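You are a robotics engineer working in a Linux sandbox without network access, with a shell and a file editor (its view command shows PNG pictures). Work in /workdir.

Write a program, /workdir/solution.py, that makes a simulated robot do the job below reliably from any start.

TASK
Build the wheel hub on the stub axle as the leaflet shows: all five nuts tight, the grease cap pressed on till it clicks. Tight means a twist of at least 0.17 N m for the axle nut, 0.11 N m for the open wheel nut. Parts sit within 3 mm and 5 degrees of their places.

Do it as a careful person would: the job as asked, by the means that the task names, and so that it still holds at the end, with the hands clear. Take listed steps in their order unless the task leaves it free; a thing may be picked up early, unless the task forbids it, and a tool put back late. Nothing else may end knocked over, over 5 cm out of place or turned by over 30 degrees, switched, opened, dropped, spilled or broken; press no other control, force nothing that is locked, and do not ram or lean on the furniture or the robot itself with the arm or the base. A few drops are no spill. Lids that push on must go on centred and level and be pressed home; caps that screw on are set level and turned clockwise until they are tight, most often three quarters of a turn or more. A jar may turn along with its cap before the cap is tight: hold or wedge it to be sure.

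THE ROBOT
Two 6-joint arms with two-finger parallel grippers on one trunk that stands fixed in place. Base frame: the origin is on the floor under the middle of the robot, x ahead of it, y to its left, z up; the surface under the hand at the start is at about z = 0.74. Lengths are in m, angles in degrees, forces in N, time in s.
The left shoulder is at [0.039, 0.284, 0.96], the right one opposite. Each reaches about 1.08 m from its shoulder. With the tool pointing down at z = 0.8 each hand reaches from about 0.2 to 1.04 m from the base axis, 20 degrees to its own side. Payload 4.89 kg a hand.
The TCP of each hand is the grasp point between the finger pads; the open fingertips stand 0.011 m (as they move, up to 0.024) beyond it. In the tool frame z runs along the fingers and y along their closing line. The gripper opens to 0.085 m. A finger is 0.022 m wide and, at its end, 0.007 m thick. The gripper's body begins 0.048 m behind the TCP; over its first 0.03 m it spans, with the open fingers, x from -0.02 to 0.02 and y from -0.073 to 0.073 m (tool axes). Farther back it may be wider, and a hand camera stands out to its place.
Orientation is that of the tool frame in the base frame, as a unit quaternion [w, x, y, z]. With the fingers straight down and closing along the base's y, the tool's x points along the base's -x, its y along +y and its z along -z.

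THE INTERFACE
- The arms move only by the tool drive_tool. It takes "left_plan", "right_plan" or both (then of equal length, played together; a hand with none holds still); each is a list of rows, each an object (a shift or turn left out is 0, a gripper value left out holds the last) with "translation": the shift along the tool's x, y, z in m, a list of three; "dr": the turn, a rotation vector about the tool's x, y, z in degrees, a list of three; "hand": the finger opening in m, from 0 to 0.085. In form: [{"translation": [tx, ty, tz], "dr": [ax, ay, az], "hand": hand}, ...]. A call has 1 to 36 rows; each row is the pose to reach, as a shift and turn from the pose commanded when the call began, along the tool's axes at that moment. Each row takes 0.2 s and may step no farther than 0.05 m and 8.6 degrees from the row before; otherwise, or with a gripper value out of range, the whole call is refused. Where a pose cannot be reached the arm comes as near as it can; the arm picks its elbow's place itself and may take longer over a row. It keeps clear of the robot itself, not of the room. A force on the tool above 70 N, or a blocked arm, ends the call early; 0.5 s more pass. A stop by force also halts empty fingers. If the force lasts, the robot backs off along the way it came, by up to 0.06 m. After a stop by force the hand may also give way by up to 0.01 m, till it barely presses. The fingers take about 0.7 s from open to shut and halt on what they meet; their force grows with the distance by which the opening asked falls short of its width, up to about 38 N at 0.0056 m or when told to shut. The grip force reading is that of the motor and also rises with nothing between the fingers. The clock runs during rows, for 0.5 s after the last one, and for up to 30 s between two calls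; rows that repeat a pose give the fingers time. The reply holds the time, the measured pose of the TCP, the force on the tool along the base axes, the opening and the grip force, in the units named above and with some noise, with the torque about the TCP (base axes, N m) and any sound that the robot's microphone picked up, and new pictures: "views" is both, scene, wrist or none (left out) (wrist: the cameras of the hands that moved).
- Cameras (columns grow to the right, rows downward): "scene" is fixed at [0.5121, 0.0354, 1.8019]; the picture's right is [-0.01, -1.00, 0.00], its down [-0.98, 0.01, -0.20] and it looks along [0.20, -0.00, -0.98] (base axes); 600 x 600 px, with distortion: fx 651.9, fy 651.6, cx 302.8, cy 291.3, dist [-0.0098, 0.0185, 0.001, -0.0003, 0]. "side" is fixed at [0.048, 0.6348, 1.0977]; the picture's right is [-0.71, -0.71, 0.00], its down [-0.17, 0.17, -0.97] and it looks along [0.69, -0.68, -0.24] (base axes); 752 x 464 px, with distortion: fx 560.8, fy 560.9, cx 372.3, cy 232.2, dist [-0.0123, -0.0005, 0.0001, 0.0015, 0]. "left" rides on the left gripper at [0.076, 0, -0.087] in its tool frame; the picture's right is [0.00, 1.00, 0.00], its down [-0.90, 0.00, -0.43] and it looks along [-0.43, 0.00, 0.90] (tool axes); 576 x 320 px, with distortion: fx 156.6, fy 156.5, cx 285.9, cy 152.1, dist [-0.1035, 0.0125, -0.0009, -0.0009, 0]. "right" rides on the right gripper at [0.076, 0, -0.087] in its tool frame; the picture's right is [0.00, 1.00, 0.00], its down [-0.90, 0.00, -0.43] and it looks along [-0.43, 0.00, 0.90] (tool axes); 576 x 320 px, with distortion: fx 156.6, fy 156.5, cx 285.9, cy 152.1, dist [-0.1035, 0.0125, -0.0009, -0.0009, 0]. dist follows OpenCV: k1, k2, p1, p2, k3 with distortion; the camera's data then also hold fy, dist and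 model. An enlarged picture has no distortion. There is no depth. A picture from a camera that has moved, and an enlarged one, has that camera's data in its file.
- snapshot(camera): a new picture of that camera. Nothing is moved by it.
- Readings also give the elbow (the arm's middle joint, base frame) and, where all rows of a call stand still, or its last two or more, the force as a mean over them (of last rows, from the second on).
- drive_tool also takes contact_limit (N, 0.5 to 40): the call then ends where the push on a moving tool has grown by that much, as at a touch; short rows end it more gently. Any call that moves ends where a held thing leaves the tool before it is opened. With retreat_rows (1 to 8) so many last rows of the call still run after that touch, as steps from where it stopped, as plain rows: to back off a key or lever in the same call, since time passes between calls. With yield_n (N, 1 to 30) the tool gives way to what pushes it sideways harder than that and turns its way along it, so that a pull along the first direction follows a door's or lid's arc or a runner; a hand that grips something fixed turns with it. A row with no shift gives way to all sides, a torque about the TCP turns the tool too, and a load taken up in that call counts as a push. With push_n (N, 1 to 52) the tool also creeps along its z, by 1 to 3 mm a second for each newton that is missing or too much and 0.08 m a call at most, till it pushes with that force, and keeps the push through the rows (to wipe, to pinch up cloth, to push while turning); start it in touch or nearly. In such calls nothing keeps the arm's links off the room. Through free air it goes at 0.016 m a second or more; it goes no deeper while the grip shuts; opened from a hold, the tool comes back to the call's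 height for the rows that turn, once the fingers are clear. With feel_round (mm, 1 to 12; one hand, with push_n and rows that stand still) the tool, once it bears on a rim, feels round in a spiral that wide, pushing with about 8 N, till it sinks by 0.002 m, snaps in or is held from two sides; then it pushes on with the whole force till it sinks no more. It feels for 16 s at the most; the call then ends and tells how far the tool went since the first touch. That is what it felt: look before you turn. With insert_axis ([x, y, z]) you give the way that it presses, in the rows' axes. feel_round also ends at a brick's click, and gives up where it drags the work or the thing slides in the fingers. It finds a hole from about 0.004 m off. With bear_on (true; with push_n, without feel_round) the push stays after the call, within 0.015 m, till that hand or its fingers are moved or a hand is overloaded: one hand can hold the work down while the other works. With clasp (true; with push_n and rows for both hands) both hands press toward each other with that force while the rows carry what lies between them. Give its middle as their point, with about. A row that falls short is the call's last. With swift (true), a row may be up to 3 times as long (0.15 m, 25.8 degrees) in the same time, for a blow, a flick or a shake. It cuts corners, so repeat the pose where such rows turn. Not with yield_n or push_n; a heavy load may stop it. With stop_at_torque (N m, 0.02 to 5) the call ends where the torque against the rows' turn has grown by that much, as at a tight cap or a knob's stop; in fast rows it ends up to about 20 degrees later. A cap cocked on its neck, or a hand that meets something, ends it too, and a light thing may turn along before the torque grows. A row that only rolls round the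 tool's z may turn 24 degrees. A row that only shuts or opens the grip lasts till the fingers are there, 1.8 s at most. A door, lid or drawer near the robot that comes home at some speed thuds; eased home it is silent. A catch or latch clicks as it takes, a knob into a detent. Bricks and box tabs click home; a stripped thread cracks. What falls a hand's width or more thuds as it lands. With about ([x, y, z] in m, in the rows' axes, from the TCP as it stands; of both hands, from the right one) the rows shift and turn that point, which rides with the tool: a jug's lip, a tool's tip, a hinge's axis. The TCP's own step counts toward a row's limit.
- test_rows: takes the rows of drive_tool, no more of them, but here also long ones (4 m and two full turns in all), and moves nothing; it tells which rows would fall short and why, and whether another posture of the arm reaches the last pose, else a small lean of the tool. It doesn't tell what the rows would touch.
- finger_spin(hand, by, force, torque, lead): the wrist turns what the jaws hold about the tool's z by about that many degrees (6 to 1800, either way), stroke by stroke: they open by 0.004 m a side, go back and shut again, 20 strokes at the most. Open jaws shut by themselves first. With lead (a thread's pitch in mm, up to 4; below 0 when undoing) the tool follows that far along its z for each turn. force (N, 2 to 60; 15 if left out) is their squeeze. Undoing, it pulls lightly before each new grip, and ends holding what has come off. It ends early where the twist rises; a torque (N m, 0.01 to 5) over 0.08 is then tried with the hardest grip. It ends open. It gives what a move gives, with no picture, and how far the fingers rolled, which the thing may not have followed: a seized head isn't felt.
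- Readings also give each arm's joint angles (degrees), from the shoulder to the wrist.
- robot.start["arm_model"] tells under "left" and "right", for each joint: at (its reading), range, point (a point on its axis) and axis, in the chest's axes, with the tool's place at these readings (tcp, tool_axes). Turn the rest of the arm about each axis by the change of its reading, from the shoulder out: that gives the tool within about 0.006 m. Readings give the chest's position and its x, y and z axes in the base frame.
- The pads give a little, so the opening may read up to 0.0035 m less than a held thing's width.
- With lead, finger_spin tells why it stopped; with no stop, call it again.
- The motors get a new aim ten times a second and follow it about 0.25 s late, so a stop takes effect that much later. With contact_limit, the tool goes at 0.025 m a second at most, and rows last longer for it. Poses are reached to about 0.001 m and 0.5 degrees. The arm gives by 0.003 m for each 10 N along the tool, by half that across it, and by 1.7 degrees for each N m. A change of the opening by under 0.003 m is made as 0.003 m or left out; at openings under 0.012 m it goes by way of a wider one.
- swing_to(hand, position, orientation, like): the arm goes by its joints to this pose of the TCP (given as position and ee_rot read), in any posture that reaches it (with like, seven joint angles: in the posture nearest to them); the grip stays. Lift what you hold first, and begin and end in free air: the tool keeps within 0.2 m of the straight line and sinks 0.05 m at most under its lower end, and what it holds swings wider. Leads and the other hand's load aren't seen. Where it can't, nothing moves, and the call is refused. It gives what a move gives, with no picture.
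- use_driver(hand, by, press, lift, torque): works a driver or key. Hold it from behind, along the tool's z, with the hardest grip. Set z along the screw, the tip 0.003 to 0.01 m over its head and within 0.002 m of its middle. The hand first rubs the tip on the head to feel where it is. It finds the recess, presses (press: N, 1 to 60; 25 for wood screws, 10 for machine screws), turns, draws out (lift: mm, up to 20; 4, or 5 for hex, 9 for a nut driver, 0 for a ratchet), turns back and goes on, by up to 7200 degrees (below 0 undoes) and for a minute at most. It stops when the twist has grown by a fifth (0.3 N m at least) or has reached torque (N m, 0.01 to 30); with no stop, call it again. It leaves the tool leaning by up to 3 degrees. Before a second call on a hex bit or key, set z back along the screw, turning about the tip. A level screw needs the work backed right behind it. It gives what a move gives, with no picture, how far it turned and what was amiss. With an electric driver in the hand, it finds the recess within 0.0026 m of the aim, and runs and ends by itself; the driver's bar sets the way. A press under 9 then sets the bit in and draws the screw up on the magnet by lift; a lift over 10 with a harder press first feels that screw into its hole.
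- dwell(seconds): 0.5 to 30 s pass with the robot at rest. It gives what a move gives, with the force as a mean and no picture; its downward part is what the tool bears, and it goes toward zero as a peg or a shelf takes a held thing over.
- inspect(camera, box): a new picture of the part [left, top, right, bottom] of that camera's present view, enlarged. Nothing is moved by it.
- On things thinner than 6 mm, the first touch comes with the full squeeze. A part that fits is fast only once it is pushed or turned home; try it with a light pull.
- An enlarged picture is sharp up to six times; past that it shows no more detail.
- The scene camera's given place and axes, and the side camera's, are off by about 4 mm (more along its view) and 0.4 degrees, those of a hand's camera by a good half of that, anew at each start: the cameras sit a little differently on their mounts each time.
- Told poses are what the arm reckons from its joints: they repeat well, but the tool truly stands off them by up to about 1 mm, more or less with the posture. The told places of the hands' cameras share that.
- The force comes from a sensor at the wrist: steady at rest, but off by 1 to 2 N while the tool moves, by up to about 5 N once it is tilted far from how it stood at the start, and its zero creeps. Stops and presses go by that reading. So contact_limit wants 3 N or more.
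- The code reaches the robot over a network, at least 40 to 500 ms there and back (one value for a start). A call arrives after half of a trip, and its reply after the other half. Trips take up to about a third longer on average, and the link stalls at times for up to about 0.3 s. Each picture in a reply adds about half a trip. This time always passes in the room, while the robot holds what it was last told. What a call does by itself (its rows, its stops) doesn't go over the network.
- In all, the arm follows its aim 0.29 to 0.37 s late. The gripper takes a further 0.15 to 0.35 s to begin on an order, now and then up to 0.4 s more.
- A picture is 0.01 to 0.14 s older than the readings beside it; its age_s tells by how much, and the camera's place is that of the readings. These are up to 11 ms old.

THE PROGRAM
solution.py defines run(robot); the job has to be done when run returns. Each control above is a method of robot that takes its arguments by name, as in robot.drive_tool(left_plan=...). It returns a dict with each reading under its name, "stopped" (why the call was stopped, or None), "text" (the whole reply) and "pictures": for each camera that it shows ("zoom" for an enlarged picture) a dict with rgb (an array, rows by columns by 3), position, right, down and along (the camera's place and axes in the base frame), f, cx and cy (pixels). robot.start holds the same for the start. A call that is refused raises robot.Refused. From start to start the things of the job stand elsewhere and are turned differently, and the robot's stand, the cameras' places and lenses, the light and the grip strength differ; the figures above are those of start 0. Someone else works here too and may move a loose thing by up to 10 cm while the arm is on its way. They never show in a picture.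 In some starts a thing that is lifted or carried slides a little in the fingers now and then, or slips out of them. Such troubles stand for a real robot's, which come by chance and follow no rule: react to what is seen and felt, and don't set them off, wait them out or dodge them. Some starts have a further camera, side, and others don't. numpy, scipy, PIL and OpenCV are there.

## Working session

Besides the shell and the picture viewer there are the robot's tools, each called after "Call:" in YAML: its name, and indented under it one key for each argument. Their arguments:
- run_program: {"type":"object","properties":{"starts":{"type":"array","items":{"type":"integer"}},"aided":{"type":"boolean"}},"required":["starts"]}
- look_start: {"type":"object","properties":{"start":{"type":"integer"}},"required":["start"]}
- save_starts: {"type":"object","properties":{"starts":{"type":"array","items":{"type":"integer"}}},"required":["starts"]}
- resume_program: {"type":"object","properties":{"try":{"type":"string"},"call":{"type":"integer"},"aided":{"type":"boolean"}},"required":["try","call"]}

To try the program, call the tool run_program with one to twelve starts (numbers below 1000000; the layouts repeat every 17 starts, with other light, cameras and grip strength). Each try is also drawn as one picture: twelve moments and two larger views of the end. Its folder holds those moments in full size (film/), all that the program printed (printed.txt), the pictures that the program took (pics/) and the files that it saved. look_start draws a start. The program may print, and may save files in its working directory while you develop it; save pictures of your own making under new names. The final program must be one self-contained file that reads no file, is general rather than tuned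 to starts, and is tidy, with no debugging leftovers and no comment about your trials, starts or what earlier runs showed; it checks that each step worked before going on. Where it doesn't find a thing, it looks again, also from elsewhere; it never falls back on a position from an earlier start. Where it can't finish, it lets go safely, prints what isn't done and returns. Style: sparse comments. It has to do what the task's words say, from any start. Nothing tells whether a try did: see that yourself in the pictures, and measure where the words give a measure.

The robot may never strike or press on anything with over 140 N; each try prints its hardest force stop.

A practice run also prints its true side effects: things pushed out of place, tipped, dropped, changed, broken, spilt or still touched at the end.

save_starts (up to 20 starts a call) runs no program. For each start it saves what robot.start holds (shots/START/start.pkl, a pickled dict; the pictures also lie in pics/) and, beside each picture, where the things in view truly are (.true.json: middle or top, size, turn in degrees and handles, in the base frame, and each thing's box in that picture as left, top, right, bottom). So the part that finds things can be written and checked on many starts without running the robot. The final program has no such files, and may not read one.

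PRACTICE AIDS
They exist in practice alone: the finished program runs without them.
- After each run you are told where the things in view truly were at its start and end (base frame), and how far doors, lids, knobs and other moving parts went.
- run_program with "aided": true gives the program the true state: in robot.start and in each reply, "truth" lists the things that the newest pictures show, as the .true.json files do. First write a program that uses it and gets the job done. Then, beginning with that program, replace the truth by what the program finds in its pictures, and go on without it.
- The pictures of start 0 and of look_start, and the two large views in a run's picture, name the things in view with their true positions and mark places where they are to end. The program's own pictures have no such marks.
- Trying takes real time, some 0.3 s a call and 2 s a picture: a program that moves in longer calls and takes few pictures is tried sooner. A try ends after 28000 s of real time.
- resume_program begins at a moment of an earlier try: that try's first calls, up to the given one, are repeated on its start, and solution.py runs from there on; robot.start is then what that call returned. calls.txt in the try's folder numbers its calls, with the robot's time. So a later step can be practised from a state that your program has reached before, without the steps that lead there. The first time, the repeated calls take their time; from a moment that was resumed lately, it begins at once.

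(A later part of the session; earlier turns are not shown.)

```bash
cd /workdir; cat src/e_job.py
```

```text
TRAVEL_HEIGHT = 0.125
ATTEMPTS = 7


class Handler:
    """Finds the parts and brings them to the left hand."""

    def __init__(self, robot):
        readings = dict(robot.start)
        self.left, self.right = (Hand(robot, readings, side) for side in ('left', 'right'))
        self.scene = robot.start['pictures'].get('scene') or robot.snapshot(camera='scene')['pictures']['scene']
        self.scene_error = np.zeros(3)
        self.bench, self.candidates, self.dropped, self.first_tiles = Bench(), [], [], []

    def travel(self, hand, p, R, opening=None):
        """Up, across over everything on the table, and gently down."""
        if p is not hand.rest:
            self.park(self.right if hand is self.left else self.left)
        start, end = self.crossing(hand, p, R)
        if gap(start, end) < 0.003 and np.linalg.norm(rotvec_of(R.T @ hand.aim.R)) < 0.05:
            start = end = p + UP * max(0, hand.aim.p[2] - p[2])
        if start[2] > hand.aim.p[2] + MM and not hand.move(start, step=0.015):
            raise Setback('the hand was stopped on its way up')
        for q, T in self.route(hand, end, R):
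            if not hand.move(q, T, opening=opening):
                raise Setback('the hand was stopped on its way across')
        if end[2] > p[2] + MM and not hand.move(p, R, 0.005, contact_limit=8):
            raise Setback('the hand met something on its way down')

    def crossing(self, hand, p, R):
        """The ends of the way across; a load bound for the table is kept low if nothing tall is between."""
        hull, bench = hand.hull, self.bench
        for height in (0.07 if bench.left_over(HUB) else 0.05, TRAVEL_HEIGHT):
            start, end = (q + UP * max(0, bench.level + height - q[2] - (hull @ T[2]).min())
                          for q, T in ((hand.aim.p, hand.aim.R), (p, R)))
            lift = start - hand.aim.p
            if hand.load and end[2] > p[2] + MM and clearance(np.vstack(
                    [q + lift + hull @ T.T for q, T in hand.rows(end - lift, R, 0.015)]), bench.around()) > 0.015:
                break
        return start, end

    def route(self, hand, p, R):
        """The straight way, or one that bends toward the robot to pass the leaflet."""
        rows, hull = hand.rows(p, R, 0.03), hand.hull[::5]
        tent = 1 - np.abs(np.linspace(-1, 1, len(rows) + 1)[1:])
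        for bend in (0, 0.04, 0.08, 0.12, 0.16):
            swept = np.vstack([q - (bend * s, 0, 0) + hull @ T.T for s, (q, T) in zip(tent, rows)])
            if not self.bench.leaflet or clearance(swept, [self.bench.leaflet]) > 0.005:
                q, T = rows[(len(rows) - 1) // 2]
                return [(q - (bend, 0, 0), T), (p, R)] if bend else [(p, R)]
        return [(p, R)]

    def park(self, hand):
        if gap(hand.aim.p, hand.rest) > 0.02:
            self.travel(hand, hand.rest, attitude(0), OPEN)

    def scene_views(self):
        """The whole bench from the scene camera, then its enlarged parts."""
        self.park(self.left)
        self.park(self.right)
        eye, axes = np.array(self.scene['position']), camera_axes(self.scene)
        pixels = raw_pixels(self.scene, eye, axes, lattice(0.025, *AREA[1]) + AREA[0])
        boxes = [[0, 0, *self.scene['rgb'].shape[1::-1]]] + tile_boxes(self.scene, pixels)
        pictures = (self.left.call('inspect', camera='scene', box=box)['pictures']['zoom'] for box in boxes)
        return [View(p, np.array(p['position']) - self.scene_error, camera_axes(p)) for p in pictures]

    def prepare(self):
        bench = self.bench
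        for hand in (self.left, self.right):
            if not hand.calibrate():
                raise Setback(f'the {hand.side} camera does not show the fingers well')
        views = self.scene_views()
        keep(views[0])  #D
        axle = bench.find_large(views[0], AXLE, 90)
        bench.leaflet = bench.find_large(views[0], LEAFLET, 70, LEAFLET_AREA)
        if not axle:
            raise Setback('the stub axle is not to be seen')
        seen = axle
        for height, margin in ((0.19, 0.03), (0.17, 0.004)):
            self.travel(self.left, seen.p + UP * height, attitude(self.left.heading(seen.p)), OPEN)
            view = self.left.view_of(seen, margin)
            seen = view.refine(seen, margin, 10, height_spread=0.004, lean_spread=0.1)
            log('axle', seen); view.draw([seen], f'{count()}_axle')  #D
            if seen.match < 0.6:
                raise Setback('the stub axle is not where the scene camera shows it')
        error = (axle.p - seen.p) * (1, 1, 0)
        for view in views:
            view.eye = view.eye - error
        self.scene_error += error
        bench.axle, bench.level = Body(AXLE, seen.p, about_z(seen.yaw)), seen.p[2]
        bench.leaflet = bench.leaflet and bench.leaflet.shifted(-error)
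        self.survey(views)
        places = np.array([b.p[:2] for b in bench.loose + [bench.axle] if b.match > SURE or b is bench.axle])
        bench.extent = places.min(0), places.max(0)

    def hand_views(self):
        """The bench from the hands' cameras, one viewpoint after another."""
        axle = self.bench.axle.p
        for x, y in ((-0.05, -0.12), (-0.05, 0.16), (-0.1, -0.35), (0.1, 0)):
            p = axle + (x, y, 0.2)
            hand = self.left if self.left.wrist(p, attitude(self.left.heading(p))) is not None else self.right
            while hand.wrist(p, attitude(hand.heading(p))) is None:
                p -= 0.02 * unit(p - hand.base)
            self.travel(hand, p, attitude(hand.heading(p)), OPEN)
            region = lattice(0.02, 0.16, 0.16) + np.r_[p[:2], self.bench.level]
            yield [hand.view(box=box) for box in tile_boxes(hand.lens, hand.pixels(region))]

    def survey(self, views=None):
        """Takes stock with the scene camera, and looks from the hands for whatever is missing."""
        bench = self.bench
        whole, *tiles = views or self.scene_views()
        for k, view in enumerate([whole] + tiles): keep(view, f's{k}')  #D
        bench.loose, bench.blocked = [], []
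        hub = bench.find_large(whole, HUB, 90) if bench.left_over(HUB) else None
        poses = [standing(shape) for shape in PARTS if shape is not HUB and bench.left_over(shape)]
        found = [b for view in tiles for b in bench.spot(view, poses)] + ([hub] if hub else [])
        bench.take_stock(found)
        doubts = set(bench.unfound() + self.dropped) - {HUB}
        if doubts:
            found += [b for view, earlier in zip(tiles, self.first_tiles or [None] * len(tiles))
                      for b in bench.spot(view, [lying(shape) for shape in doubts] + [upside_down(shape) for shape in doubts], earlier)]
            bench.take_stock(found)
        self.candidates, self.first_tiles = found, self.first_tiles or tiles

    def search_for(self, shape):
        bench = self.bench
        for views in self.hand_views():
            for view in views:
                self.candidates += (list(filter(None, [bench.find_large(view, HUB, 90)])) if shape is HUB
                                    else bench.spot(view, [standing(shape), lying(shape), upside_down(shape)]))
            bench.take_stock(self.candidates)
            if any(b.shape is shape and bench.trust(b) > SURE for b in bench.loose):
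                break

    def look_at(self, hand, part):
        """Measures a loose part with the hand's camera, however it stands or lies."""
        bench, shape, margin = self.bench, part.shape, 0.014
        view, others = hand.view_of(part, margin), bench.fixtures
        bench.loose.remove(part)
        place = bench.ground(part.middle[None])[0]
        places = [place, np.r_[place[:2], bench.level + PEG_SHOULDER]] if shape is WASHER else [place]
        fits = [view.refine(Body(shape, p), margin, 90, others) for p in places]
        fits += [view.refine(b.shifted(place), margin, 0, others) for b in upside_down(shape)]
        for poses, spread in ((lying(shape), 1), (leaning(shape), 10)):
            if poses and max(b.match for b in fits) < 0.88:
                start = view.search([b.shifted(place) for b in poses], lattice(1.5 * MM, margin, margin), 1.5 * MM, others)
                fits.append(view.fit(start[0], 0.006, (spread, spread, 10), others, (12, 8, 5, 3, 2, 2)))
        seen = max(fits, key=lambda b: b.match)
        log('look', part, '->', seen, [round(b.match, 2) for b in fits]); view.draw([seen], f'{count()}_{shape.name}', others)  #D
        if seen.match < 0.65:
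            bench.phantoms.append(part)
            raise Setback(f'the {shape.name} is not where it was seen')
        bench.loose.append(seen)
        return seen

    def pick(self, hand, part, to_mount):
        """Takes a loose part after a close look; tells whether there was room to."""
        shape, grip = part.shape, self.bench.grip(hand, part, to_mount)[0]
        for _ in range(3):
            if grip is None:
                return False
            log('grip', grip, f'room {grip.room*1000:.1f}')  #D
            rise = UP * (part.highest + 0.035 + fingertip(shape.width) - grip.p[2])
            self.travel(hand, grip.p + rise, grip.R, grip.shape.opening)
            part = self.look_at(hand, part)
            grip = self.bench.grip(hand, part, to_mount)[0]
            if grip and np.linalg.norm(rotvec_of(grip.R.T @ hand.aim.R)) < np.radians(25):
                break
        else:
            return False
        hand.move(grip.p + rise, grip.R, 0.01, grip.shape.opening)
        hand.move(grip.p, grip.R, 0.005, contact_limit=8)
        if hand.tool.p[2] > grip.p[2] + (0.007 if shape is WASHER else 0.003):
            raise Setback(f'something is in the way at the {shape.name}')
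        hand.shut()
        widest = 2 * shape.radius if shape.sides and part.tilt > 8 else shape.width
        if not shape.width - 0.0035 < hand.width < widest + 0.002:
            raise Setback(f'the fingers did not close squarely on the {shape.name}')
        self.bench.loose.remove(part)
        self.dropped = [shape]
        hand.load = part.shifted(-hand.tool.R[:, 1] * hand.tool.local(part.middle)[1]).relative_to(hand.tool)
        return True

    def set_down(self, hand):
        """Stands the load on a free place where the left hand can take it squarely."""
        bench, shape = self.bench, hand.load.shape
        for place in bench.free_places(shape, hand.tool.p, self.left)[:150]:
            pose = bench.roomiest(hand, [hand.holding(place, yaw) for yaw in range(0, 360, 20)])[0]
            if pose:
                bench.blocked.append(place)
                self.travel(hand, pose.p + UP * 0.035, pose.R)
                hand.move(pose.p - UP * 0.006, pose.R, 0.004, contact_limit=5)
                if hand.tool.p[2] > pose.p[2] + 0.012:
                    raise Setback(f'something is in the way under the {shape.name}')
                bench.blocked.pop()
                break
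        else:
            hand.move(hand.aim.p + UP * (bench.level - hand.held.lowest - 0.006), step=0.004, contact_limit=5)
        held = hand.held
        hand.release()
        settled = held.turned(turned(swing(held.axis, UP))) if held.tilt < 30 else held
        bench.loose.append(settled.resting_on(np.r_[held.middle[:2], bench.level]))

    def shift(self, part):
        """Moves a part, with either hand, to where the left one can take it squarely."""
        hand = min((self.left, self.right), key=lambda h: self.bench.grip(h, part, False)[1])
        if self.pick(hand, part, False):
            self.set_down(hand)
        elif part in self.bench.loose:
            self.bench.phantoms.append(part)
            raise Setback(f'neither hand gets at the {part.shape.name}')

    def fetch(self, shape):
        """Ends with a part of that shape in the left hand."""
        bench = self.bench
        if not any(b.shape is shape and bench.trust(b) > DOUBTFUL for b in bench.loose):
            self.search_for(shape)
        for _ in range(6):
            parts = [b for b in bench.loose if b.shape is shape]
            if not parts:
                break
            costs = [bench.grip(self.left, b, True)[1] for b in parts]
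            cost, part = min(zip(costs, parts),
                             key=lambda pair: (bench.trust(pair[1]) < SURE, pair[0], gap(pair[1].p, self.left.base)))
            if cost == np.inf:
                self.shift(part)
            elif self.pick(self.left, part, True):
                return
        raise Setback(f'no {shape.name} is at hand')

    def let_go(self):
        """Empties the hands, setting down what they carry."""
        for hand in (self.left, self.right):
            if hand.load:
                self.set_down(hand)
            elif hand.width < OPEN - 0.003:
                hand.release()
```

```bash
cd /workdir; cat src/f_build.py src/dbg.py; cat dev/build.py dev/ed.py dev/off.py
```

```text
AXLE_TOP = 108.6 * MM


class Builder(Handler):
    """Puts the parts on in the leaflet's order; heights are those of undersides, over the table."""

    def attempt(self, step, *arguments):
        """Runs a step, and after a setback looks the bench over and runs it again."""
        for tries in range(ATTEMPTS):
            try:
                if tries:
                    self.let_go()
                    if self.bench.extent:
                        self.survey()
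                return step(*arguments, again=tries > 0)
            except Setback as setback:
                log('SETBACK', setback); print('setback:', setback); dump_state(self, 'setback')  #D
                if tries == ATTEMPTS - 1:
                    raise

    def start(self, again):
        self.prepare()

    def seat(self, shape, height):
        return Body(shape, self.bench.axle.p + UP * height)

    def on_spindle(self, seat, rise, margin=0.002):
        """The part as the left camera shows it at its seat or up to rise above; None if it isn't there."""
        view, others = self.left.view_of(seat, margin + 0.004, rise), self.bench.fixtures
        step = max(0.8 * MM, view.metres_per_pixel(seat.p))
        shifts = lattice(step, margin, margin, rise / 2 + 0.002) + UP * rise / 2
        poses = yaws(seat, seat.shape.period, np.degrees(1.5 * step / seat.shape.radius))
        starts = view.search(poses, shifts, step, others)[0], view.search(poses, lattice(step / 2, MM, MM), step, others)[0]
        seen = max((view.fit(start, (0.001, 0.001, 0.003), (2, 2, 8), others, reaches)
                    for start in starts for reaches in ((6, 4, 3, 2, 2), (2, 2, 2))), key=lambda b: b.match)
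        log('spindle', seen, f'off {(seen.p - seat.p) * 1000}'); view.draw([seen], f'{count()}_on', others)  #D
        return seen if seen.match > 0.65 and gap(seen.p, seat.p) < margin + 0.002 else None

    def look_at_axle(self, seat):
        axle = self.bench.axle.p
        self.travel(self.left, axle + UP * 0.165, attitude(self.left.heading(axle)), OPEN)
        return self.on_spindle(seat, axle[2] + AXLE_TOP - seat.p[2])

    def bring_over(self, p, yaw):
        """Carries the load to the spindle at p and measures it there."""
        hand = self.left
        pose = hand.holding(np.r_[p[:2], self.bench.level + TRAVEL_HEIGHT], yaw)
        self.travel(hand, pose.p, pose.R)
        hand.look_at_load()

    def lower(self, tip, yaw, bottom, home):
        """Slides the load over the spindle's tip until it bears, which has to be below home."""
        hand = self.left
        pose = hand.holding(tip + UP * 0.004, yaw)
        hand.move(pose.p + UP * 0.004, pose.R, 0.005, contact_limit=8)
        hand.move(pose.p, pose.R, 0.002, contact_limit=8)
        for spiral in (2, 3, 4, None):
            hand.move(np.r_[pose.p[:2], hand.tool.p[2] - hand.held.lowest + bottom - 0.004], pose.R, 0.002,
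                      contact_limit=6)
            log('lowered', hand.held, 'off', (hand.held.middle - tip)[:2] * 1000, f'lowest {(hand.held.lowest - self.bench.level) * 1000:.1f}')  #D
            if hand.held.lowest < home:
                return
            if spiral:
                borne = hand.tool.p[2]
                hand.stay(3, push_n=10, feel_round=spiral)
                if hand.tool.p[2] < borne - 0.0015:
                    pose.p = hand.tool.p
                else:
                    hand.move(np.r_[pose.p[:2], borne + 0.002], pose.R, 0.002)
        raise Setback(f'the {hand.load.shape.name} jams on its way down')

    def put_on_axle(self, seat, home):
        axle = self.bench.axle.p
        yaw = self.left.heading(axle)
        self.fetch(seat.shape)
        self.bring_over(axle, yaw)
        self.lower(axle + UP * AXLE_TOP, yaw, seat.p[2], axle[2] + home)

    def tamp(self, part, seat, force):
        """Presses down a ring that hangs on the axle, with one fingertip on its high side."""
        hand, opening = self.left, 0.046 if part.shape is HUB else 0.024
        heading = hand.heading(seat.p)
        R = attitude(heading + wrapped(bearing_of(part.axis) + 90 - heading, 180))
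        top = seat.p + UP * (part.shape.height + fingertip(opening))
        self.travel(hand, top + UP * (part.p[2] - seat.p[2] + 0.01), R, opening)
        hand.move(top - UP * 0.006, R, 0.002, contact_limit=force)

    def mount(self, shape, height, home, again):
        seat = self.seat(shape, height)
        if not (again and self.look_at_axle(seat)):
            self.put_on_axle(seat, home)
            self.left.release()
        for force in (12, 20, 30, None):
            seen = self.look_at_axle(seat)
            if seen and seen.p[2] < seat.p[2] + 0.0018 and seen.tilt < 2:
                self.bench.fitted.append(Body(shape, seat.p, about_z(seen.yaw)))
                return
            if not (seen and force):
                raise Setback(f'the {shape.name} is not in its seat')
            self.tamp(seen, seat, force)

    def clear_round_axle(self, again):
        """Moves away what the hub's flange would cover."""
        bench = self.bench
        for part in list(bench.loose):
            if part.shape not in (HUB, PEG, WASHER) and gap(part.p, bench.axle.p) < 0.122 + part.shape.radius:
                self.shift(part)

    def take_flats(self, nut):
        """Sets the open fingers squarely round a nut on its thread."""
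        hand, shape = self.left, nut.shape
        p = nut.middle + UP * (shape.grip_height - shape.height / 2 + fingertip(shape.width))
        now = hand.angles(hand.aim.p, hand.aim.R)[0]
        yaw = now + wrapped(nut.yaw + 30 - now, 60)
        yaw -= 60 * np.sign(yaw - hand.heading(p)) * (abs(yaw - hand.heading(p)) > 150)
        if hand.width < shape.width + PLAY - 0.003:
            hand.stay(1, shape.width + PLAY)
        if not hand.move(p, attitude(yaw), 0.004, contact_limit=8):
            raise Setback(f'the fingers met something round the {shape.name}')

    def twist(self, torque):
        """Turns the gripped nut on by degrees; tells whether it stood that twist."""
        hand = self.left
        rest = np.mean([hand.stay(1)['left_wrist_torque'][2] for _ in range(3)])
        hand.shut()
        p, (yaw, lean), twists = hand.aim.p, hand.angles(hand.aim.p, hand.aim.R), [0]
        for k in range(1, 20):
            hand.drive([(p, attitude(yaw - k, lean))] * 2)
            twists.append(hand.reading('wrist_torque')[2] - rest)
            if min(twists[-2:]) > torque or twists[-1] > 1.4 * torque:
                break
        else:
            k = None
        log('twists', np.array(twists), 'rest', rest)  #D
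        hand.release()
        return k is not None

    def tighten(self, seat, torque, moved=lambda p: None):
        """Runs down the nut between the fingers, and returns it once it is seated and tight."""
        hand, shape = self.left, seat.shape
        for _ in range(8):
            hand.load = None
            reply = hand.call('finger_spin', hand='left', by=1800, lead=1.5, torque=0.8 * torque)
            hand.aim = hand.tool
            nut = self.on_spindle(seat, 0.022, 0.004)
            if not nut:
                raise Setback(f'the {shape.name} is no longer on its thread')
            seat.p[:2] = nut.p[:2]
            moved(nut.p)
            self.take_flats(nut)
            if 'twist' in str(reply['stopped']):
                if nut.p[2] > seat.p[2] + 0.0025:
                    raise Setback(f'the {shape.name} binds before its seat')
                if self.twist(torque):
                    return nut
        raise Setback(f'the {shape.name} does not come tight')

    def fasten_axle_nut(self, again):
        seat = self.seat(AXLE_NUT, 93.5 * MM)
        seen = self.look_at_axle(seat) if again else None
        if seen:
            self.take_flats(seen)
        else:
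            self.put_on_axle(seat.shifted(UP * 9 * MM), 105 * MM)
        self.bench.fitted.append(self.tighten(seat, 0.3))

    def press_cap(self, again):
        hand, seat = self.left, self.seat(CAP, 84 * MM)
        if not (again and self.look_at_axle(seat)):
            hand.sounds.clear()
            self.put_on_axle(seat, 87.5 * MM)
            hand.release()
        top = seat.p + UP * (CAP.height + fingertip(0))
        self.travel(hand, top + UP * 0.012, attitude(hand.heading(top)))
        hand.shut()
        hand.move(top - UP * 0.003, step=0.002, contact_limit=5)
        for force in (15, 25, 35, 45, 52):
            if any('snap' in sound or 'click' in sound for sound in hand.sounds):
                break
            hand.stay(8, push_n=force)
        clicked = any('snap' in sound or 'click' in sound for sound in hand.sounds)
        seen = self.look_at_axle(seat)
        if not (clicked and seen and seen.p[2] < seat.p[2] + 0.0025):
            raise Setback('the grease cap has not clicked home')
        self.bench.fitted.append(seat)

    def fasten_wheel_nut(self, number, again):
        hand, bench = self.left, self.bench
        stud = studs_of(bench.hub)[number]
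        yaw = hand.heading(stud.p) + wrapped(stud.yaw - hand.heading(stud.p), 180)
        seen = None
        if again:
            self.travel(hand, stud.p + UP * 0.085, attitude(yaw), WHEEL_NUT.width + PLAY)
            seen = self.on_spindle(Body(WHEEL_NUT, stud.p), 0.022, 0.012)
        if seen:
            self.travel(hand, np.r_[seen.p[:2], hand.aim.p[2]], attitude(yaw))
            self.take_flats(seen)
        else:
            self.fetch(WHEEL_NUT)
            self.bring_over(stud.p, yaw)
            view, others = hand.view_of(stud, 0.014), [hand.held] + [b for b in bench.fitted if b.shape is CAP]
            seen = view.refine(stud, 0.012, 0, others, 0.0005, 0.1)
            log('stud', stud, '->', seen); view.draw([seen], f'{count()}_stud', others)  #D
            if seen.match < 0.55:
                raise Setback('the stud is not where it was')
            bench.turn_hub(number, seen.p)
            self.lower(seen.p + UP * STUD.height, yaw, stud.p[2] + 0.01, stud.p[2] + 0.015)
        seat = Body(WHEEL_NUT, np.r_[seen.p[:2], stud.p[2] + 0.0017])
        bench.fitted.append(self.tighten(seat, 0.22, lambda p: bench.turn_hub(number, p)))


def run(robot):
    builder = Builder(robot)
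    steps = [('finding the parts', builder.start),
             ('inner bearing', builder.mount, BEARING, 40 * MM, 70 * MM),
             ('spacer', builder.mount, SPACER, 54 * MM, 70 * MM),
             ('making room for the hub', builder.clear_round_axle),
             ('hub', builder.mount, HUB, 40 * MM, 43 * MM),
             ('outer bearing', builder.mount, BEARING, 76 * MM, 87 * MM),
             ('washer', builder.mount, WASHER, 90 * MM, 100 * MM),
             ('axle nut', builder.fasten_axle_nut),
             ('grease cap', builder.press_cap)]
    steps += [(f'wheel nut {k + 1}', builder.fasten_wheel_nut, number) for k, number in enumerate((0, 2, 1, 3))]
    steps = hook(builder, steps)  #D
    try:
        while steps:
            log('=====', steps[0][0]); dump_state(builder, steps[0][0])  #D
            builder.attempt(*steps[0][1:])
            steps.pop(0)
    except Setback as setback:
        print(f'Not done: {", ".join(step[0] for step in steps)} ({setback}).')
    try:
        builder.let_go()
        builder.park(builder.left)
        builder.park(builder.right)
    except Setback as setback:
        print(f'The hands are not clear: {setback}.')


import pickle
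np.set_printoptions(suppress=True, precision=2, linewidth=200)
_N = [0]
def count(): return f'{_N[0]:04d}'
_LOG = []
def out(*a):
    if not _LOG: _LOG.append(open('log.txt', 'w'))
    print(*a, file=_LOG[0], flush=True)
def log(*a): out('   ', *a)
def keep(view, tag=''):
    s = dict(rgb=cv2.imencode('.png', view.rgb)[1], f=view.f, cx=view.centre[0], cy=view.centre[1], eye=view.eye, axes=view.axes)
    if hasattr(view, 'tool'): s.update(p=view.tool.p, R=view.tool.R, w=view.tool.shape.half * 2e-3)
    pickle.dump(s, open(f'view_{count()}{tag}.pkl', 'wb'))
def trace(h, name, a, r):
    _N[0] += 1
    if name == 'inspect': return
    opts = {k: v for k, v in a.items() if 'plan' not in k}
    plan = a.get(h.side + '_plan')
    extra = [l for l in r['text'].split('\n') if not l.startswith(('time', 'left_', 'right_', 'chest', 'left joints allow', 'right joints allow'))]
    if name == 'test_rows':
        out(f'[{_N[0]}] test_rows', r['text'][:200]); return
    t = h.tool; yaw, lean = h.angles(t.p, t.R)
    out(f'[{_N[0]}] {r.get("time")} {h.side[0].upper()} {name[:6]}', f'n{len(plan)}' if plan else '', f'h{plan[-1]["hand"]*1000:.0f}' if plan and 'hand' in plan[-1] else '', opts or '', (t.p * 1000).round(1), f'yaw {yaw:.1f}', np.degrees(lean[:2]).round(1),
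          'F', np.array(r.get(h.side + '_mean force', h.reading('force'))).round(1), 'T', h.reading('wrist_torque'), f'w {h.width*1000:.1f} g {h.reading("gripper_force")}', ' | '.join(extra).replace('the force on the tool changed by as much as was asked', 'CONTACT').split('; the commanded')[0])

def hook(builder, steps): return steps
def _pack(b): return b and (b.shape.name if b.shape else None, b.p, b.R, b.match)
def _unpack(t): return t and Body(next((v for v in globals().values() if isinstance(v, Shape) and v.name == t[0]), None), *t[1:])
def dump_state(B, tag):
    b = B.bench
    pickle.dump(dict(tag=tag, level=b.level, extent=b.extent, axle=_pack(b.axle), leaflet=_pack(b.leaflet), loose=[_pack(x) for x in b.loose], fitted=[_pack(x) for x in b.fitted],
        err=B.scene_error, dropped=[s.name for s in B.dropped], hands=[(_pack(h.mount), _pack(h.load)) for h in (B.left, B.right)]), open(f'state_{count()}.pkl', 'wb'))
def load_state(B, path):
    s = pickle.load(open(path, 'rb')); b = B.bench
    b.level, b.extent, b.axle, b.leaflet = s['level'], s['extent'], _unpack(s['axle']), _unpack(s['leaflet'])
    b.loose, b.fitted, B.scene_error = [_unpack(x) for x in s['loose']], [_unpack(x) for x in s['fitted']], s['err']
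    B.dropped = [_unpack((n, (0, 0, 0))).shape for n in s['dropped']]
    if hasattr(B, 'left'):
        for h, (m, l) in zip((B.left, B.right), s['hands']): h.mount, h.load = _unpack(m), _unpack(l)
import sys,glob,re
final='final' in sys.argv[1:]
extra=[a for a in sys.argv[1:] if a.endswith('.py')]
out=''
for f in sorted(glob.glob('/workdir/src/[a-z]_*.py')):
    out+=open(f).read()
if final:
    out='\n'.join(l for l in out.split('\n') if not l.rstrip().endswith('#D'))
    out=re.sub(r'\n{4,}','\n\n\n',out); out=re.sub(r'\n\n\n(?= )','\n\n',out).rstrip()+'\n'
else:
    out+=open('/workdir/src/dbg.py').read()
    open('/workdir/dev/lib.py','w').write(out)
    for e in extra: out+='\n\n'+open(e).read()
if 'lib' not in sys.argv[1:]: open('/workdir/solution.py','w').write(out)
compile(out,'solution.py','exec')
def sub(path, old, new):
    s=open(path).read(); assert old in s, (path, old[:60]); open(path,'w').write(s.replace(old,new))
def between(path, a, b, new):
    s=open(path).read(); i=s.index(a); j=s.index(b,i) if b else len(s); open(path,'w').write(s[:i]+new+s[j:])
A,B,C,D,E_,F=['/workdir/src/'+n for n in ('a_shapes.py','b_vision.py','c_hand.py','d_bench.py','e_job.py','f_build.py')]
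import sys,time,os,types; sys.path.insert(0,'/workdir/dev')
from util import *
import lib
from lib import *
os.chdir('/tmp')
lib.log=print
class FakeHand(Hand):
    def __init__(s,side,p=(0.6,0,0.9),R=DOWN,w=0.085):
        s.side=side; s.sign=1 if side=='left' else -1; s.base=np.array([0.06,0.42*s.sign,0.96]); s.rest=np.array([0.32,0.55*s.sign,1.0])
        s.aim=Body(None,p,R); s.load=None; s.w=w; s.mount=None
    @property
    def width(s): return s.w
    @property
    def tool(s): return Body(Gripper(s.w),s.aim.p,s.aim.R)
def state(run,start,n):
    B=Builder.__new__(Builder); B.bench=Bench(); B.left,B.right=FakeHand('left'),FakeHand('right')
    fs=sorted(glob.glob(f'/workdir/runs/{run:03d}_start{start}/state_*.pkl'))
    load_state(B,[f for f in fs if int(f[-8:-4])<=n][-1]); return B
def view(run,start,n): return load_view(f'/workdir/runs/{run:03d}_start{start}/view_{n:04d}.pkl',lib)
```

```bash
cd /workdir; cat /tmp/t5.py; echo ------; cat /tmp/t6.py; echo -----; cat dev/util.py; echo ----; cat dev/x_drop.py; ls runs | tail -30; df -h /workdir | tail -1; free -m
```

```text
import sys; sys.path.insert(0,'/workdir/dev')
from off import *
fs=sorted(glob.glob('/workdir/runs/016_start1/view_*s0.pkl'))
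n=[f for f in fs if int(f.split('view_')[1][:4])>100][0][:-5]
B=state(16,1,100).bench
ims=[]
for f in sorted(glob.glob(n+'*.pkl')):
    v=load_view(f,lib); p=np.array([[.771,-.047,.754]])
    if v.shows(p,60)[0] and not f.endswith('s0.pkl'):
        o=load_view(f.replace(n,fs[0][:-5]),lib)
        st=v.search([b.shifted(p[0]-UP*.0152) for b in lying(SPACER)],lattice(.001,.01,.01),.001)[0]
        b=v.refine(st,.003,12,(),.004); print(f[-12:],st,b, [(np.round(c.middle[:2]*1000).tolist(),round(c.match,2)) for c in B.spot(v,[lying(SPACER)],o)])
        u=v.pixel(p)[0].astype(int); im=v.draw([b],'x')
        cut=lambda im:cv2.resize(cv2.copyMakeBorder(im,60,60,60,60,0)[u[1]:u[1]+120,u[0]:u[0]+120],None,fx=4,fy=4,interpolation=cv2.INTER_CUBIC)
        ims+=[cut(v.rgb[:,:,::-1].copy()),cut(im)]
montage(ims[:4],4,'/tmp/a.png')
------
import sys; sys.path.insert(0,'/workdir/dev')
from off import *
def novelty(run,start,after):
    fs=sorted(glob.glob(f'/workdir/runs/{run:03d}_start{start}/view_*s0.pkl'))
    n=[f for f in fs if int(f.split('view_')[1][:4])>after][0][:-5]
    xs=np.arange(1.1,0.45,-0.0015); ys=np.arange(0.55,-0.45,-0.0015); Y,X=np.meshgrid(ys,xs); P=np.dstack([X,Y,0*X+.75])
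    out=np.zeros(X.shape+(3,),np.uint8)
    for f in sorted(glob.glob(n+'*.pkl')):
        if f.endswith('s0.pkl'): continue
        v=load_view(f,lib); o=load_view(f.replace(n,fs[0][:-5]),lib)
        new=((np.linalg.norm(v.directions,axis=2)>.6)&(np.linalg.norm(v.directions-o.directions,axis=2)>.6)).astype(np.float32)
        size=1+2*int(.016/v.metres_per_pixel(P[200,300])); d=cv2.blur(new,(size,size))
        m=v.shows(P,10); u=v.pixel(P)
        im=v.sample(v.rgb[:,:,::-1].copy(),u); dd=v.sample(d,u)
        im[...,1]=np.where(dd>.04,255,im[...,1]); im[...,2]=np.where(dd>.1,255,im[...,2]); im[...,0]=np.where(dd>.1,0,im[...,0])
        out[m]=im[m]
    return out
montage([novelty(16,1,100),novelty(15,33,294),novelty(14,0,545),novelty(15,40,341)],2,'/tmp/a.png')
-----
import json, glob, pickle, cv2, numpy as np
def loadpic(path):
    path=path[:-4] if path.endswith('.png') else path
    d=json.load(open(path+'.json'))
    for k in ('position','right','down','along','dist'):
        if k in d: d[k]=np.array(d[k],float)
    d['rgb']=cv2.imread(path+'.png')[:,:,::-1].copy()
    return d
def truth(i):
    th={}
    for f in glob.glob(f'/workdir/shots/{i}/pics/*.true.json'):
        for t in json.load(open(f))['things']:
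            th[(t['name'],tuple(t['centre']))]=t
    return list(th.values())
def proj(p,P):
    P=np.asarray(P,float)-p['position']
    z=P@p['along']; x=P@p['right']/z; y=P@p['down']/z
    if 'dist' in p:
        k1,k2,p1,p2,k3=p['dist']; r=x*x+y*y; g=1+k1*r+k2*r*r+k3*r**3
        x,y=x*g+2*p1*x*y+p2*(r+2*x*x), y*g+p1*(r+2*y*y)+2*p2*x*y
    return np.stack([x*p['f']+p['cx'],y*p.get('fy',p['f'])+p['cy']],-1)
def back(p,uv,z):
    uv=np.asarray(uv,float).reshape(-1,1,2)
    K=np.array([[p['f'],0,p['cx']],[0,p.get('fy',p['f']),p['cy']],[0,0,1]])
    n=cv2.undistortPoints(uv,K,p.get('dist',np.zeros(5))).reshape(-1,2)
    d=n[:,:1]*p['right']+n[:,1:]*p['down']+p['along']
    return p['position']+d*((z-p['position'][2])/d[:,2:])
def montage(ims,cols,out,bgr=True):
    ims=list(ims); h=max(i.shape[0] for i in ims); w=max(i.shape[1] for i in ims)
    rows=-(-len(ims)//cols); M=np.zeros((rows*h,cols*w,3),np.uint8)
    for k,i in enumerate(ims):
        if i.ndim==2: i=np.dstack([i]*3)
        M[k//cols*h:k//cols*h+i.shape[0],k%cols*w:k%cols*w+i.shape[1]]=i
    cv2.imwrite(out,M if bgr else M[:,:,::-1])
def plane_view(p,origin,ex,ey,xr,yr,res,grid=None):
    xs=np.arange(xr[0],xr[1],res); ys=np.arange(yr[1],yr[0],-res)
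    X,Y=np.meshgrid(xs,ys)
    P=np.asarray(origin)+X[...,None]*np.asarray(ex)+Y[...,None]*np.asarray(ey)
    uv=proj(p,P).astype(np.float32)
    im=cv2.remap(p['rgb'],uv[...,0],uv[...,1],cv2.INTER_CUBIC)[:,:,::-1].copy()
    if grid:
        ov=im.copy()
        for x in np.arange(np.ceil(xr[0]/grid),xr[1]/grid):
            u=int(round((x*grid-xr[0])/res)); cv2.line(ov,(u,0),(u,im.shape[0]),(0,255,255),1)
            if x%2==0: cv2.putText(im,'%g'%round(x*grid*1000,1),(u+2,12),0,0.4,(0,0,255),1); cv2.putText(ov,'%g'%round(x*grid*1000,1),(u+2,12),0,0.4,(0,0,255),1)
        for y in np.arange(np.ceil(yr[0]/grid),yr[1]/grid):
            v=int(round((yr[1]-y*grid)/res)); cv2.line(ov,(0,v),(im.shape[1],v),(0,255,255),1)
            if y%2==0: cv2.putText(im,'%g'%round(y*grid*1000,1),(2,v-2),0,0.4,(0,0,255),1); cv2.putText(ov,'%g'%round(y*grid*1000,1),(2,v-2),0,0.4,(0,0,255),1)
        im=cv2.addWeighted(im,0.7,ov,0.3,0)
    return im
def profile(p,c,xr,yr,res,grid=0.005):
    d=np.asarray(c)-p['position']; d[2]=0; d/=np.linalg.norm(d)
    return plane_view(p,c,[d[1],-d[0],0],[0,0,1],xr,yr,res,grid)

def load_view(path, lib):
    s=pickle.load(open(path,'rb'))
    pic=dict(rgb=cv2.imdecode(s['rgb'],1),f=s['f'],cx=s['cx'],cy=s['cy'])
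    v=lib.View(pic,s['eye'],s['axes']); v.name=path.split('view_')[1][:3]; v.tool=None
    if 'p' in s:
        v.tool=lib.Body(lib.Gripper(s['w']),s['p'],s['R']); v.blockers=[v.tool]
    return v
----
def hook(B, steps):
    def truth_of(shape):
        names = {'bearing':'sealed bearing','spacer':'spacer tube','hub':'wheel hub','washer':'thrust washer','axle nut':'axle nut','grease cap':'grease cap','wheel nut':'open wheel nut'}
        t = B.left.robot.snapshot(camera='scene')['truth']
        t = t['things'] if isinstance(t, dict) else t
        return [(x['centre'], x.get('tilt')) for x in t if x['name'] == names[shape.name]]
    def drops(again):
        rng = np.random.default_rng(int(B.bench.axle.p[0] * 1e7) % 1000)
        shapes = [CAP, SPACER, WHEEL_NUT, WASHER, AXLE_NUT, BEARING]
        for k in rng.permutation(6)[:5]:
            shape = shapes[k]
            log('##### drop', shape.name)
            try:
                B.attempt(lambda again: B.fetch(shape))
                h = B.left
                places = B.bench.free_places(shape, B.bench.axle.p + (-0.02, -0.2, 0), h)
                place = places[rng.integers(min(len(places), 8))]
                yaw = h.heading(place) + rng.uniform(-40, 40)
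                R = attitude(yaw) @ turned((0, np.radians(rng.uniform(35, 65)), 0))
                if h.wrist(place + UP * 0.15, R) is None: R = attitude(yaw)
                B.travel(h, place + UP * 0.17, R)
                h.move(place + UP * rng.uniform(0.07, 0.11), R)
                h.load = None; h.stay(3, OPEN); h.stay(10)
                B.park(h)
                log('##### dropped at', place * 1000, 'truth', truth_of(shape))
                first = [True]
                def recover(again):
                    if first.pop() if first else False: raise Setback('dropped on purpose')
                    B.fetch(shape)
                    pose = h.holding(np.r_[h.tool.p[:2], B.bench.level + 0.07], h.heading(h.tool.p))
                    B.travel(h, pose.p, pose.R); h.look_at_load()
                    B.set_down(h)
                others = [b for b in B.bench.loose if b.shape is shape]
                def only_dropped(again):
                    import copy
                    for b in B.bench.loose:
                        if b.shape is shape and any(gap(b.p, o.p) < 0.012 for o in others): b.shape = copy.copy(shape)
                    recover(again)
                B.attempt(only_dropped)
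                B.park(h); log('##### recovered', shape.name, truth_of(shape)); print('recovered', shape.name)
                B.survey()
            except Setback as e:
                log('##### FAILED', shape.name, e, truth_of(shape)); print('FAILED', shape.name, e)
                B.let_go(); B.survey()
    return steps[:1] + [('drops', drops)]
014_start0
014_start1
014_start11
014_start2
014_start6
014_start8
015_start29
015_start30
015_start31
015_start32
015_start33
015_start34
015_start35
015_start36
015_start37
015_start38
015_start39
015_start40
016_start0
016_start1
016_start10
016_start11
016_start2
016_start3
016_start4
016_start5
016_start6
016_start7
016_start8
016_start9
/dev/vda        252G  6.3G   75G   8% /
               total        used        free      shared  buff/cache   available
Mem:            3984         371        3442          13         410        3613
Swap:              0           0           0
```

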